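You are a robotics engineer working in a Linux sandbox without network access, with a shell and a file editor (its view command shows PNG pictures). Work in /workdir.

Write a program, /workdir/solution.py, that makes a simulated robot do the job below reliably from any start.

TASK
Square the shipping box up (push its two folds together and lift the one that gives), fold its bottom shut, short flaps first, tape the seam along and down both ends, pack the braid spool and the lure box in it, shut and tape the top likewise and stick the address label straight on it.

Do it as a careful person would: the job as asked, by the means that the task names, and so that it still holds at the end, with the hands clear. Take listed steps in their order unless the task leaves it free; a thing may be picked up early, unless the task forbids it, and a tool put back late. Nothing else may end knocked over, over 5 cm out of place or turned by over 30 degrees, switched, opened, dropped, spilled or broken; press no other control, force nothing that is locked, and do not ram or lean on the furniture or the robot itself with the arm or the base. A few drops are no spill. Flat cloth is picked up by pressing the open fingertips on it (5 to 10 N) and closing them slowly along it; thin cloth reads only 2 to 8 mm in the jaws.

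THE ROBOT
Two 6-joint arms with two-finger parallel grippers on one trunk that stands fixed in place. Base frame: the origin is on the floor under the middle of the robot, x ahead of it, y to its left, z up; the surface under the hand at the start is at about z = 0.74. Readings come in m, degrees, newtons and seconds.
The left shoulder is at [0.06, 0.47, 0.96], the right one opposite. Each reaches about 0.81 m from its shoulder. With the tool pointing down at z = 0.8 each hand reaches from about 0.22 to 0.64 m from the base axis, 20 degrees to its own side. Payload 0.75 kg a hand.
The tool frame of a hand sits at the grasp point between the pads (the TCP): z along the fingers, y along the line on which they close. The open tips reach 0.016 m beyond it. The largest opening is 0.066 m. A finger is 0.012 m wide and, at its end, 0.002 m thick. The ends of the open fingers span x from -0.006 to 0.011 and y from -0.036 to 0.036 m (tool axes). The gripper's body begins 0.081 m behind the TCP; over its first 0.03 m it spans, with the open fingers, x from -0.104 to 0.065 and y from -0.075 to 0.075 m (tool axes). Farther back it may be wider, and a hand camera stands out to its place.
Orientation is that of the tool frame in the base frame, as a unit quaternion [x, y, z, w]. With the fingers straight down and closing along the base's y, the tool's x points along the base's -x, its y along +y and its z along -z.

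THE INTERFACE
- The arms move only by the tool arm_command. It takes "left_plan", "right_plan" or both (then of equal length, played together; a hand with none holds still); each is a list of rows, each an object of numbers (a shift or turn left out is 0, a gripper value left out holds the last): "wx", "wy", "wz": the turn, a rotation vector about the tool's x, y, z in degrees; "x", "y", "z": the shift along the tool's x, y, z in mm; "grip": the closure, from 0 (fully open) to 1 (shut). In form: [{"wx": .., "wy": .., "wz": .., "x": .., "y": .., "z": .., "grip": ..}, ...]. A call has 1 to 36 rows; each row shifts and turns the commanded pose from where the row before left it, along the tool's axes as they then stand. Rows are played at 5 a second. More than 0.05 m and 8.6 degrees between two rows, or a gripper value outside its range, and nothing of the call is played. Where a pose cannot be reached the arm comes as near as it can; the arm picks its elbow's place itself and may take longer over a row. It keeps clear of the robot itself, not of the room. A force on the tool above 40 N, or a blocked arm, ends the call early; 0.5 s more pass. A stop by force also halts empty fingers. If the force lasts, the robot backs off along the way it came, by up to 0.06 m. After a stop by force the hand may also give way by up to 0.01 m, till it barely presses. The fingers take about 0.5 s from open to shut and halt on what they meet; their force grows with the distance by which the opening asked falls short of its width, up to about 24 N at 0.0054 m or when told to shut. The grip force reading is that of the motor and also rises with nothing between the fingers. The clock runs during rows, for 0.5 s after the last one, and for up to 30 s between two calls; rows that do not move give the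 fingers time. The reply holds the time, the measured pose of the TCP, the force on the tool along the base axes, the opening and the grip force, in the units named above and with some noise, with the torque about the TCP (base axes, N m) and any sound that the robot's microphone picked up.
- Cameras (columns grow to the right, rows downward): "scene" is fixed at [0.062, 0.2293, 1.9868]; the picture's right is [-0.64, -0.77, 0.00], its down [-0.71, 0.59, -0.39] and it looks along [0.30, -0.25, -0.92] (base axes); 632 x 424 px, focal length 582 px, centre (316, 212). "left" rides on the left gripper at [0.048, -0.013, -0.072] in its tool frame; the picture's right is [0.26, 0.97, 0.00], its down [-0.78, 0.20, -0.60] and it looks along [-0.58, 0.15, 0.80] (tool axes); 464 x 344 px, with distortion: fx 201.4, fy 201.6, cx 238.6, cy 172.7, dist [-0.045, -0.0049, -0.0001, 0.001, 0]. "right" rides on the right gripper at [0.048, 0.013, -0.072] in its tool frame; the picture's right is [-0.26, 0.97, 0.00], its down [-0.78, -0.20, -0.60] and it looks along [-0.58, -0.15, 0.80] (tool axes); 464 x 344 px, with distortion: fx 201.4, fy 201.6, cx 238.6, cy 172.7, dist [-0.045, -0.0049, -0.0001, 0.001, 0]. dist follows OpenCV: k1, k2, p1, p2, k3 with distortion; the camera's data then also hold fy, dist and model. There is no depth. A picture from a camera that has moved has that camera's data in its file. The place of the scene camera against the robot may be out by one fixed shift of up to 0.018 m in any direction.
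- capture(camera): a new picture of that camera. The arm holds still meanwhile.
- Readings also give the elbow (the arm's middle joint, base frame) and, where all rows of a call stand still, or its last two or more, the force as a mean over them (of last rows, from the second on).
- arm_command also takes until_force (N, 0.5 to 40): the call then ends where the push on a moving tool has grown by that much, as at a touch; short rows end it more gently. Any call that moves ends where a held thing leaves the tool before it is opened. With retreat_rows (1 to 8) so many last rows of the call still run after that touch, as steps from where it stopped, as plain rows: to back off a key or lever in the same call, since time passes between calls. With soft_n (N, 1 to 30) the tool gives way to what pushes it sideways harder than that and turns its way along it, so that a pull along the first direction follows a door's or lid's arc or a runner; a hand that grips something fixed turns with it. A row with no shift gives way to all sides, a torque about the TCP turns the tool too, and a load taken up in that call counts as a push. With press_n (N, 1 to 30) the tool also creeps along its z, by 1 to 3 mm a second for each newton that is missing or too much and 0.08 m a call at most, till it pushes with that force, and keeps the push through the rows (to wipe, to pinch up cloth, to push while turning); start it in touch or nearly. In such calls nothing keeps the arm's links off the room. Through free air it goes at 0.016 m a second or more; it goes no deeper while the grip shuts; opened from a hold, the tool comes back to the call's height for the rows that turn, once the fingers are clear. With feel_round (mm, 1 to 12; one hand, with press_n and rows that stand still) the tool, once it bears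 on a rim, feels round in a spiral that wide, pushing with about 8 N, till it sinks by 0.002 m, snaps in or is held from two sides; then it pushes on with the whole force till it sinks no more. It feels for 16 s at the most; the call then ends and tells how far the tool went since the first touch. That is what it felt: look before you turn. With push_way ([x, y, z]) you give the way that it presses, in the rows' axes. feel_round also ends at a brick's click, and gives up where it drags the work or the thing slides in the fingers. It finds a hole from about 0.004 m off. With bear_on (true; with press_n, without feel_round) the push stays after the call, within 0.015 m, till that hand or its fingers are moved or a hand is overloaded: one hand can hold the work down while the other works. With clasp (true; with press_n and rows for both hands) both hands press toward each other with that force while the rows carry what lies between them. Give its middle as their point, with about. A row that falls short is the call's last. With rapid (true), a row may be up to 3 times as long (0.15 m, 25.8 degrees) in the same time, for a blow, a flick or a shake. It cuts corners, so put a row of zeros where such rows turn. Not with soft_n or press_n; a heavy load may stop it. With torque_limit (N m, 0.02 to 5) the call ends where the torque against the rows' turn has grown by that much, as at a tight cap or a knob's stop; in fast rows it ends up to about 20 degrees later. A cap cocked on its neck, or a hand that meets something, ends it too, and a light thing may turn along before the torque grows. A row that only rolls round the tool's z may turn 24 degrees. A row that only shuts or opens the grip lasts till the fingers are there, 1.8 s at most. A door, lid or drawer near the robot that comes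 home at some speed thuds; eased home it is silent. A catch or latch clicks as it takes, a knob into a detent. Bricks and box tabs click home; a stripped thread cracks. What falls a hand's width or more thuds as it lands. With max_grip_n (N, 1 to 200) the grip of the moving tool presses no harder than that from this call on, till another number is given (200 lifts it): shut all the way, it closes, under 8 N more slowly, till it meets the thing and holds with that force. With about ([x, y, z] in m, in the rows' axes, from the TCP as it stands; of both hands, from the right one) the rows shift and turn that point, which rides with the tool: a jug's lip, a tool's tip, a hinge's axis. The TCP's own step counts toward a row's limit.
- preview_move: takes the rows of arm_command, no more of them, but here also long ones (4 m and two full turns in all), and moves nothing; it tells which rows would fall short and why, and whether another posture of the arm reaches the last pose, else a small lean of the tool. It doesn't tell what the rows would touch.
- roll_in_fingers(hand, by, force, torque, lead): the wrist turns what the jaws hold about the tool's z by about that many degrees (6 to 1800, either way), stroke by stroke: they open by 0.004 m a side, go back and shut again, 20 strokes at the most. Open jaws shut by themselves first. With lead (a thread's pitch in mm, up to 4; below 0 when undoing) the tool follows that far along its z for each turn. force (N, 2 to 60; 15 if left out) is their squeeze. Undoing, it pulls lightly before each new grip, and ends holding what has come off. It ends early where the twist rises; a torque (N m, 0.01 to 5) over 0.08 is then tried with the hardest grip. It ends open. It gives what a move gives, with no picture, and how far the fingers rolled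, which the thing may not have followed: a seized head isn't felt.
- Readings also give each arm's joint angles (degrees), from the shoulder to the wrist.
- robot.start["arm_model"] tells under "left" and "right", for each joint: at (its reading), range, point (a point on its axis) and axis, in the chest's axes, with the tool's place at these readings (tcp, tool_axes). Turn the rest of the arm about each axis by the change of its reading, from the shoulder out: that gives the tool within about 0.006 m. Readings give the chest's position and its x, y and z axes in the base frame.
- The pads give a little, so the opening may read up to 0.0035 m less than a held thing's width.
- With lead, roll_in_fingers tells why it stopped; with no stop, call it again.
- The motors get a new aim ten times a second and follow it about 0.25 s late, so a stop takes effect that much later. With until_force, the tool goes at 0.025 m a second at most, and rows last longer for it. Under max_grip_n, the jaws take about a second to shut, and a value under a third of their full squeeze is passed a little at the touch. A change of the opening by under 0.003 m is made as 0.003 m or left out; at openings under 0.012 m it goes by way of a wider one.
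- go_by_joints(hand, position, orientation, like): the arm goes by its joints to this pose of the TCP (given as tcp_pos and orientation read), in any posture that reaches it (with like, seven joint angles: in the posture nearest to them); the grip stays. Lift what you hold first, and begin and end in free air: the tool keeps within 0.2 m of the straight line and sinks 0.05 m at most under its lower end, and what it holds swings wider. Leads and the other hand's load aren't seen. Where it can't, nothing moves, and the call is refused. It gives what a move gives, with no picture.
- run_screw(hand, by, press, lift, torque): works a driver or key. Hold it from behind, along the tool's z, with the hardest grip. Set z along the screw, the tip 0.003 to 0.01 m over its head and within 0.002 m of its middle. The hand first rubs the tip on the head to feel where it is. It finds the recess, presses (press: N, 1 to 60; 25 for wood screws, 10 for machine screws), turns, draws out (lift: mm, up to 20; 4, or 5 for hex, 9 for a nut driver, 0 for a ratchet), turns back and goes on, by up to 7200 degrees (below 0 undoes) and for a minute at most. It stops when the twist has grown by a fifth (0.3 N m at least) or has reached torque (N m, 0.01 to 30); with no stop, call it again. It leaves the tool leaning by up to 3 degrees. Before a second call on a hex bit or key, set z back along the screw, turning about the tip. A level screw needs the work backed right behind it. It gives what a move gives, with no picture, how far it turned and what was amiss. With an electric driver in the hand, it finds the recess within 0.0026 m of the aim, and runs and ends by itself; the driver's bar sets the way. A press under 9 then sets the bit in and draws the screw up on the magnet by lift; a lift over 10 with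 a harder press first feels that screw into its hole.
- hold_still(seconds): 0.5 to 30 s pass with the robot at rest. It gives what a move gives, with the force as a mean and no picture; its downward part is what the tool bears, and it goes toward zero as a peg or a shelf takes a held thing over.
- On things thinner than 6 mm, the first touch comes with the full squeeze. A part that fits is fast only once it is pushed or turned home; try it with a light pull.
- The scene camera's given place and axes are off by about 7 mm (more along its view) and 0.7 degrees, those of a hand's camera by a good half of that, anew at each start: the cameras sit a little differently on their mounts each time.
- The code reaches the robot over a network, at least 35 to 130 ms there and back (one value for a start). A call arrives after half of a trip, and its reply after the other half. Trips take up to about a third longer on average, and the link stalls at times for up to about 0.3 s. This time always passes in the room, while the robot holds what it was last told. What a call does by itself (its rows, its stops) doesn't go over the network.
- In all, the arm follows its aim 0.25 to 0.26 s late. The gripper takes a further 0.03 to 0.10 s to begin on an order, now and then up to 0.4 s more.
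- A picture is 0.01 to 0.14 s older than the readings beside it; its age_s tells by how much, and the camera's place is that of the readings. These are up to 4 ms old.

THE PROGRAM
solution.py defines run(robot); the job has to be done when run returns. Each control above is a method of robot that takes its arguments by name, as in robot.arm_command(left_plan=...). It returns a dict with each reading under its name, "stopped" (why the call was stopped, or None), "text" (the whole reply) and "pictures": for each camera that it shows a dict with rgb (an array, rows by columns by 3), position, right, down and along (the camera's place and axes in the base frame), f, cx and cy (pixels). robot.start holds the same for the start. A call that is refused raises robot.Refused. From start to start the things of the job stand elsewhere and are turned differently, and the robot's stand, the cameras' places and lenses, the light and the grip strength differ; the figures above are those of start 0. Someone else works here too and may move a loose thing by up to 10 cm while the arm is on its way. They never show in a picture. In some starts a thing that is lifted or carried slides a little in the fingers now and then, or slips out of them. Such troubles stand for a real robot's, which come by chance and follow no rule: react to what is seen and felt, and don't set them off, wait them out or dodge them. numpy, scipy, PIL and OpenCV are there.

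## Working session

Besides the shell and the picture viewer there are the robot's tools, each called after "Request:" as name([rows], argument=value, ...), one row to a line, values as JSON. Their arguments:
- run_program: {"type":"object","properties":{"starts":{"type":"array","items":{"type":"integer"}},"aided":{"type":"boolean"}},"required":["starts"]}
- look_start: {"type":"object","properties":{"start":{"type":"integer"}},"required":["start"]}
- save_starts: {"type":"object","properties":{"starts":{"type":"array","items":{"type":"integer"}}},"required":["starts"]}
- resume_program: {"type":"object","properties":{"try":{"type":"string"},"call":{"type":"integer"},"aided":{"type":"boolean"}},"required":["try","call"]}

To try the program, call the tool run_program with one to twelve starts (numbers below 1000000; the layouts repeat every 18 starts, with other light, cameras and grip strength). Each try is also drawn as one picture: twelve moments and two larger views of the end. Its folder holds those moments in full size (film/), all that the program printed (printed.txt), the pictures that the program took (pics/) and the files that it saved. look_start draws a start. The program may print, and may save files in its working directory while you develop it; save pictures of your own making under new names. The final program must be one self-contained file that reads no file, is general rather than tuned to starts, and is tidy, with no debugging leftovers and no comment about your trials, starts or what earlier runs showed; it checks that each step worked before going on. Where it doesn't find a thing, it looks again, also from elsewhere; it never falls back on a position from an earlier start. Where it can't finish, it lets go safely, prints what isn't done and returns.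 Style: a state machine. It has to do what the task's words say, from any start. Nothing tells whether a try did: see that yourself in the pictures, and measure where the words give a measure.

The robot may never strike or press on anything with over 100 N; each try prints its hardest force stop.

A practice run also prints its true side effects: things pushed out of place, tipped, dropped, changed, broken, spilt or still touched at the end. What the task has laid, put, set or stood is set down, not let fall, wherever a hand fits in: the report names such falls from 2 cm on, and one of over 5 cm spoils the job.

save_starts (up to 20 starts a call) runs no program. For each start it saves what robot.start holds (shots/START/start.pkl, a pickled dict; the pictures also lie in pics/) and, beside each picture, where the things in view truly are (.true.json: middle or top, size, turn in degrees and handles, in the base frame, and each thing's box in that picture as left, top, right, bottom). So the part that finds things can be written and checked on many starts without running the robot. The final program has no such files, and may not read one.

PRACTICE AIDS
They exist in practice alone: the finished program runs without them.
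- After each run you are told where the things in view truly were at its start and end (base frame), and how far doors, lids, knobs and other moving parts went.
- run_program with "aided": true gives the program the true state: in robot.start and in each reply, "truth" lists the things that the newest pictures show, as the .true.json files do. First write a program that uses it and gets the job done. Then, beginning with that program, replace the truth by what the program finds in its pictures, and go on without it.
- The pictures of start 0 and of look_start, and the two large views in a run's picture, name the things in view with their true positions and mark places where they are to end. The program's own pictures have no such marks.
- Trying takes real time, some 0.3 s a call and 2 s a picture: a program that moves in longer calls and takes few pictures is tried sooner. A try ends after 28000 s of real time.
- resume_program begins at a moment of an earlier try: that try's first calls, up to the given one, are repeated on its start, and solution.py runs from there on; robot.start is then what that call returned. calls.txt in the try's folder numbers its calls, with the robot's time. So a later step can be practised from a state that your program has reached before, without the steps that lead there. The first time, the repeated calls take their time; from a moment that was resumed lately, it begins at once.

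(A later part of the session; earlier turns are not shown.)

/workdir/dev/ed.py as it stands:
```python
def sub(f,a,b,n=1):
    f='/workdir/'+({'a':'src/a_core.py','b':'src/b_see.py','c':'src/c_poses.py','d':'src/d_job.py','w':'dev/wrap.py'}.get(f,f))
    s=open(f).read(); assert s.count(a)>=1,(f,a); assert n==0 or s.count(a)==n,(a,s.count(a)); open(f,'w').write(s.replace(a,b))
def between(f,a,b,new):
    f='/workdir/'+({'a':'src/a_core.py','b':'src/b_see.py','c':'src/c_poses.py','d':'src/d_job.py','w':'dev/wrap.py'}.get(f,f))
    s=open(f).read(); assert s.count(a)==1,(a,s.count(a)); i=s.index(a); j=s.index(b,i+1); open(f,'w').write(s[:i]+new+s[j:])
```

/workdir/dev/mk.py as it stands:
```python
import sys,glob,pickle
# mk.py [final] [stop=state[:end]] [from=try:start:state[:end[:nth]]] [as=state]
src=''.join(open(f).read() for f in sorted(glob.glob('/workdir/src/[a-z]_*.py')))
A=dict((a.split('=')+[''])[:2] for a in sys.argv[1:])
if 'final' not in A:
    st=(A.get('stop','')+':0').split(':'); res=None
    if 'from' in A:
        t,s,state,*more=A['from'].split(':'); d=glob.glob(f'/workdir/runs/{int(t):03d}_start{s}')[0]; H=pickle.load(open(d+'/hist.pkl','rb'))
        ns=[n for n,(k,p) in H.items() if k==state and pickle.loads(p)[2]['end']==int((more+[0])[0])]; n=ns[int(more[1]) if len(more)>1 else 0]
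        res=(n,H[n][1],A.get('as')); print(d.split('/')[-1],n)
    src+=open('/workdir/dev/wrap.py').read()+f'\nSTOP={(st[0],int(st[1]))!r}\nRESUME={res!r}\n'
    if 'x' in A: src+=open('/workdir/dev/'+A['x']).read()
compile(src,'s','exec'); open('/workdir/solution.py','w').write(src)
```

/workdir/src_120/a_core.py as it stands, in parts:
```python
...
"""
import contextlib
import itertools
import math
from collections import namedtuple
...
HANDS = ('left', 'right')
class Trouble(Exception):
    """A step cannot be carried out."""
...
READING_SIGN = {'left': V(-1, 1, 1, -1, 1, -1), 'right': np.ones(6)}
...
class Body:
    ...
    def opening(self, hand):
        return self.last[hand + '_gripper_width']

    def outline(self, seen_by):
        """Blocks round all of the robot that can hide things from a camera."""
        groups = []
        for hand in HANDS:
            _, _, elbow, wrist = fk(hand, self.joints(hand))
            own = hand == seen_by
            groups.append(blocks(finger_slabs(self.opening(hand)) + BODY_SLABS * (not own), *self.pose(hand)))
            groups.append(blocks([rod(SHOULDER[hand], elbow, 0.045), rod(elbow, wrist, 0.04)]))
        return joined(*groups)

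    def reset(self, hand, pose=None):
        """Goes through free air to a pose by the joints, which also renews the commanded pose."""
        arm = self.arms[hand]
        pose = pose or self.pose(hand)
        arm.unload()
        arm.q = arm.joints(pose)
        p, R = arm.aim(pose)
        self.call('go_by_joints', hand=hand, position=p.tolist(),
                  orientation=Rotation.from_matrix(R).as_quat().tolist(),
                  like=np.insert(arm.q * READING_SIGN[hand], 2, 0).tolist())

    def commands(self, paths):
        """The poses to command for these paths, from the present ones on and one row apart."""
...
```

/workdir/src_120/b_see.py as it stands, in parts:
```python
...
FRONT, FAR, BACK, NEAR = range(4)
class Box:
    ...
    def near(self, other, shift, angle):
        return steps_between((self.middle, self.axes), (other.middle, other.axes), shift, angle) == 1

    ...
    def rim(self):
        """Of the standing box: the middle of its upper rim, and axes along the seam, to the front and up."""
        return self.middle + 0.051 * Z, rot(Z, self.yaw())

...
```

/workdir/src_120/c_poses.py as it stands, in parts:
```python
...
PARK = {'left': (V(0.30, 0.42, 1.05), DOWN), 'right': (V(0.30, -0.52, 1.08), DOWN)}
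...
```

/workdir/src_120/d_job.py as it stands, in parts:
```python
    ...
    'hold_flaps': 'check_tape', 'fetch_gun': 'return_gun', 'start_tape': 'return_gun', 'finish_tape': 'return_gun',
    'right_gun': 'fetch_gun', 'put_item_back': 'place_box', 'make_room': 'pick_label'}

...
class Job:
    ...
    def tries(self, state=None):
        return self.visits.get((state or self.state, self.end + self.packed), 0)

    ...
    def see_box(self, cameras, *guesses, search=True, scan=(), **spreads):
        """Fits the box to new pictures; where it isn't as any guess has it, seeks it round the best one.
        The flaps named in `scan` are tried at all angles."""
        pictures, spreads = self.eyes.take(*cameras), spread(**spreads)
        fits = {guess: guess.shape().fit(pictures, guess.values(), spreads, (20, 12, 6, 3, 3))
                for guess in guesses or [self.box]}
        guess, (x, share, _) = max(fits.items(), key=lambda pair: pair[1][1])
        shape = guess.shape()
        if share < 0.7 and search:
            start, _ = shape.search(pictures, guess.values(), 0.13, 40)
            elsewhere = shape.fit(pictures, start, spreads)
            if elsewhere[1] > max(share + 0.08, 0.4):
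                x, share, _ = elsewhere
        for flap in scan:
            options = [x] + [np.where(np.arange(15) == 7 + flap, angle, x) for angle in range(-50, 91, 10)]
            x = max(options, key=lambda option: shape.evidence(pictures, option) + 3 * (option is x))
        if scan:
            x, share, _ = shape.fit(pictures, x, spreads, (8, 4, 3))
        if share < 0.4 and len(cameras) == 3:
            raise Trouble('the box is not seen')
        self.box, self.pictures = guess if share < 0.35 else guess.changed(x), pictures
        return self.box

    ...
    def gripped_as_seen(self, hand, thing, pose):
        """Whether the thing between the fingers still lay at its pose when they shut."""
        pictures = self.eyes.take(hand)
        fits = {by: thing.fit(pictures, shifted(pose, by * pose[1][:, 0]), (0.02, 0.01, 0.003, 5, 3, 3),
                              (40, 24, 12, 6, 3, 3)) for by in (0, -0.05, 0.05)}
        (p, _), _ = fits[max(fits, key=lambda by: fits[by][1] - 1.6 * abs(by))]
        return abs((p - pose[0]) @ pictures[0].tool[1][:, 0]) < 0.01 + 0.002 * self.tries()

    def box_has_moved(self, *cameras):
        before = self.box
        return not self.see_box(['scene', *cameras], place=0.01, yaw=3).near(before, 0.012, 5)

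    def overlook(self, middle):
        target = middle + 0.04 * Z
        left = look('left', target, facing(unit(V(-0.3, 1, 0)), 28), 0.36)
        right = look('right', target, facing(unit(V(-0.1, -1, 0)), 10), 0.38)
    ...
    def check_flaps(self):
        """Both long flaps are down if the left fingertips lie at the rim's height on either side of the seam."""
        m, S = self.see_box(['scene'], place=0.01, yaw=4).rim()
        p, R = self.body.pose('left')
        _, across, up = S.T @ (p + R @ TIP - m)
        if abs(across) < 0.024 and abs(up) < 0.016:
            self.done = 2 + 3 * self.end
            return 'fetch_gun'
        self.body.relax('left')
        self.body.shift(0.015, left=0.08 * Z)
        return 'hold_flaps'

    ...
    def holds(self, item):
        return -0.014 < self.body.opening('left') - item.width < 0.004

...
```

```bash
cd /workdir && python3 - <<'E'
import sys; sys.path.insert(0,'dev')
from ed import *
sub('d',"return -0.014 < self.body.opening('left') - item.width < 0.004","return item.width - 0.014 < self.body.opening('left') < 0.06")
sub('d',"""        The flaps named in `scan` are tried at all angles.\"\"\"""","""        The flaps named in `scan` are tried at all angles that they can have by now.\"\"\"""")
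sub('d',"""            options = [x] + [np.where(np.arange(15) == 7 + flap, angle, x) for angle in range(-50, 91, 10)]
""","""            most = 90 if flap in (FAR, NEAR) or self.tries('fold_long_flaps') else 0
            options = [x] + [np.where(np.arange(15) == 7 + flap, angle, x) for angle in range(-50, most + 1, 10)]
""")
sub('d',"fits[by][1] - 1.6 * abs(by)","fits[by][1] - 3.4 * abs(by)")
sub('d',"< 0.01 + 0.002 * self.tries()","< 0.012 + 0.002 * self.tries()")
sub('a',"import contextlib\n","import contextlib\nimport copy\n")
sub('a',"""        arm = self.arms[hand]
        pose = pose or self.pose(hand)
""","""        arm = copy.copy(self.arms[hand])
        pose = pose or self.pose(hand)
""")
sub('a',"""                  like=np.insert(arm.q * READING_SIGN[hand], 2, 0).tolist())
""","""                  like=np.insert(arm.q * READING_SIGN[hand], 2, 0).tolist())
        self.arms[hand] = arm
""")
sub('d',"""        for hand in HANDS:
            body.reset(hand)
        return AFTER""","""        for hand in HANDS:
            try:
                body.reset(hand)
            except body.robot.Refused:
                body.reset(hand, PARK[hand])
        return AFTER""")
sub('d',"""        m, S = self.see_box(['scene'], place=0.01, yaw=4).rim()
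        p, R = self.body.pose('left')
""","""        before = self.box
        m, S = self.see_box(['scene'], place=0.01, yaw=4).rim()
        if not self.box.near(before, 0.055, 18):
            raise Trouble('the box has slid away')
        p, R = self.body.pose('left')
""")
sub('d',"'make_room': 'pick_label'}","'make_room': 'pick_label', 'check_flaps': 'shut_end'}")
E
python3 dev/mk.py from=120:68:check_flaps:0 stop=turn_over
```

```text
120_start68 187
```

Request:
resume_program(try="120_start68", call=187, aided=true)

```text
start 68: the program ran to its end; ended at 624 s after 139 calls; force stops 0; side effects: none; picture: runs/121_start68/film.png
truly, at the start (base frame, m): shipping box middle [0.38, -0.106, 0.742], turned -88.0 degrees; braid spool middle [0.457, 0.135, 0.76], turned -109.0 degrees; shipping box inside top [0.336, -0.107, 0.828], turned -88.0 degrees; lure box middle [0.36, 0.125, 0.757], turned -87.0 degrees; address label middle [0.611, 0.129, 0.815], turned -84.0 degrees; shipping box left bottom flap middle [0.289, -0.074, 0.749], turned to 0.0 degrees (shut 90.0, open 0.0); shipping box left wall middle [0.379, -0.071, 0.749], turned to 2.0 degrees (shut 90.0, open 0.0); shipping box front bottom flap middle [0.286, -0.109, 0.742], turned to 0.0 degrees (shut 90.0, open 0.0); shipping box left top flap middle [0.469, -0.067, 0.749], turned to 0.0 degrees (shut 90.0, open 0.0); shipping box front top flap middle [0.474, -0.102, 0.742], turned to 0.0 degrees (shut 90.0, open 0.0); shipping box back bottom flap middle [0.293, -0.279, 0.752], turned to 0.0 degrees (shut 90.0, open 0.0); shipping box back wall middle [0.386, -0.275, 0.752], turned to 178.0 degrees (shut 90.0, open 0.0); shipping box back top flap middle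 [0.48, -0.272, 0.752], turned to 0.0 degrees (shut 90.0, open 0.0); label feeder middle [0.637, 0.131, 0.777], turned -84.0 degrees; leaflet middle [0.752, -0.178, 0.873], turned -82.0 degrees
truly, at the end (base frame, m): shipping box middle [0.36, -0.109, 0.876], turned 152.0 degrees; braid spool middle [0.457, 0.135, 0.76], turned -109.0 degrees; shipping box inside top [0.32, -0.186, 0.921], turned 152.0 degrees; lure box middle [0.36, 0.125, 0.757], turned -87.0 degrees; address label middle [0.611, 0.129, 0.815], turned -84.0 degrees; shipping box left bottom flap middle [0.391, -0.225, 0.923], turned to 90.0 degrees (shut 90.0, open 0.0); shipping box left wall middle [0.429, -0.244, 0.876], turned to 91.1 degrees (shut 90.0, open 0.0); shipping box right bottom flap middle [0.252, -0.15, 0.923], turned to 90.0 degrees (shut 90.0, open 0.0); shipping box back bottom flap middle [0.303, -0.227, 0.927], turned to 90.2 degrees (shut 90.0, open 0.0); shipping box right wall middle [0.214, -0.131, 0.876], turned to 91.1 degrees (shut 90.0, open 0.0); shipping box front bottom flap middle [0.34, -0.148, 0.927], turned to 90.3 degrees (shut 90.0, open 0.0); shipping box back wall middle [0.283, -0.265, 0.876], turned to 88.9 degrees (shut 90.0, open 0.0); shipping box left top flap middle [0.43, -0.244, 0.786], turned to -1.2 degrees (shut 90.0, open 0.0); shipping box right top flap middle [0.214, -0.131, 0.786], turned to 0.6 degrees (shut 90.0, open 0.0); shipping box back top flap middle [0.284, -0.262, 0.783], turned to 4.1 degrees (shut 90.0, open 0.0); shipping box front top flap middle [0.36, -0.109, 0.783], turned to 0.1 degrees (shut 90.0, open 0.0)
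truly, parts that move: shipping box left bottom flap turns from 90 (shut) to 0 (open) degrees: 0 at the start, 0 to 144.3 on the way, 90 at the end; shipping box left wall turns from 90 (shut) to 0 (open) degrees: 2 at the start, 2 to 135 on the way, 91.1 at the end; shipping box front bottom flap turns from 90 (shut) to 0 (open) degrees: 0 at the start, -10.9 to 90.3 on the way, 90.3 at the end; shipping box left top flap turns from 90 (shut) to 0 (open) degrees: 0 at the start, -1.4 to 0 on the way, -1.2 at the end; shipping box front top flap turns from 90 (shut) to 0 (open) degrees: 0 at the start, -5.5 to 6 on the way, 0.1 at the end; shipping box back bottom flap turns from 90 (shut) to 0 (open) degrees: 0 at the start, -11.1 to 90.3 on the way, 90.2 at the end; shipping box back wall turns from 90 (shut) to 0 (open) degrees: 178 at the start, 45 to 178 on the way, 88.9 at the end; shipping box back top flap turns from 90 (shut) to 0 (open) degrees: 0 at the start, -2.6 to 16.1 on the way, 4.1 at the end
Trouble in check_flaps: the box has slid away
Not done: pack the box, fold the top shut, tape the top, stick the label on
```

```bash
cd /workdir && grep -v "fit \| cap \|roller" runs/121_start68/log.txt | cut -c1-200 | awk 'NR<=16 || /^==/ || /seen/ || /!!/' | head -50
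```

```text
== check_flaps end 0 at call 187 cpu 1
      seen 327 -195 876 yaw -39 up -1.00 c90 [90 90 90 90 0 0 0 0] ERR 7 3 1 [-0.6  0.6  0.8] c-2
   TROUBLE in check_flaps
== recover end 0 at call 188 cpu 1
#189 t412 |l 376 -89 1064 e -2 -2 -5 F 0 -2 -4 w65.9 g0 || 322 -191 876 yaw -29 up -1.00 c91 [24 88 23 87 -1 -1 5 1]
#190 t413 |l 376 -89 1065 e -2 -2 -5 F 1 -2 -2 w65.9 g0
#191 t414 |r 297 -522 1081 e -3 -2 1 F -0 0 -4 w65.9 g0
== shut_end end 0 at call 191 cpu 1
#192 t419 |l 250 -12 1103 e 2 -1 -2 F 4 -9 3 w65.9 g0 |r 291 -334 1172 e 2 0 -1 F -4 -2 -5 w65.9 g0
      seen 327 -188 876 yaw -29 up -1.00 c92 [26 93 21 90 0 0 0 0] ERR 5 4 0 [0.  0.  0.7] c1
== fold_long_flaps end 0 at call 195 cpu 6
#196 t428 |r 355 -266 1062 e 0 0 -1 F -0 0 2 w53.0 g0 || 322 -191 876 yaw -29 up -1.00 c91 [24 88 23 87 -1 ? 5 1]
#197 t430 |r 354 -268 1007 e 1 1 -1 F 0 1 3 w53.0 g0
#198 t432 |r 351 -279 942 e 4 0 6 F 0 1 16 w33.6 g1 || 326 -185 876 yaw -29 up -1.00 c90 [23 88 26 87 2 ? 2 1]
#199 t434 |l 332 -51 1056 e -1 1 2 F -4 7 -2 w0.0 g19
#200 t436 |l 334 -52 1007 e 1 0 3 F 1 -1 4 w0.0 g19
== check_flaps end 0 at call 231 cpu 6
      seen 327 -185 876 yaw -27 up -1.00 c92 [90 90 90 90 0 0 0 0] ERR 6 4 0 [0.  0.  0.5] c0
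== fetch_gun end 0 at call 232 cpu 6
== start_tape end 0 at call 247 cpu 8
    !! None ['heard: rip']
    !! None ['heard: rip']
    !! None ['heard: rip']
    !! None ['heard: rip']
    !! None ['heard: rip']
== finish_tape end 0 at call 270 cpu 10
      seen 328 -188 876 yaw -27 up -1.00 c92 [90 90 90 90 0 0 0 0] ERR 7 2 0 [0.  0.  0.8] c0
    !! None ['heard: rip']
    !! None ['heard: rip']
    !! None ['heard: rip']
    !! None ['heard: rip']
    !! None ['heard: rip, rip']
    !! None ['heard: rip']
    !! None ['heard: rip']
    !! None ['heard: snap']
== return_gun end 0 at call 308 cpu 12
== check_gun end 0 at call 320 cpu 12
== check_tape end 0 at call 322 cpu 12
      seen 325 -189 876 yaw -26 up -1.00 c92 [86 90 88 90 0 0 0 0] ERR 4 -2 0 [0.  0.  1.6] c0
== turn_over end 0 at call 326 cpu 15
```

```bash
cd /workdir && python3 dev/mk.py
```

```text
(no output)
```

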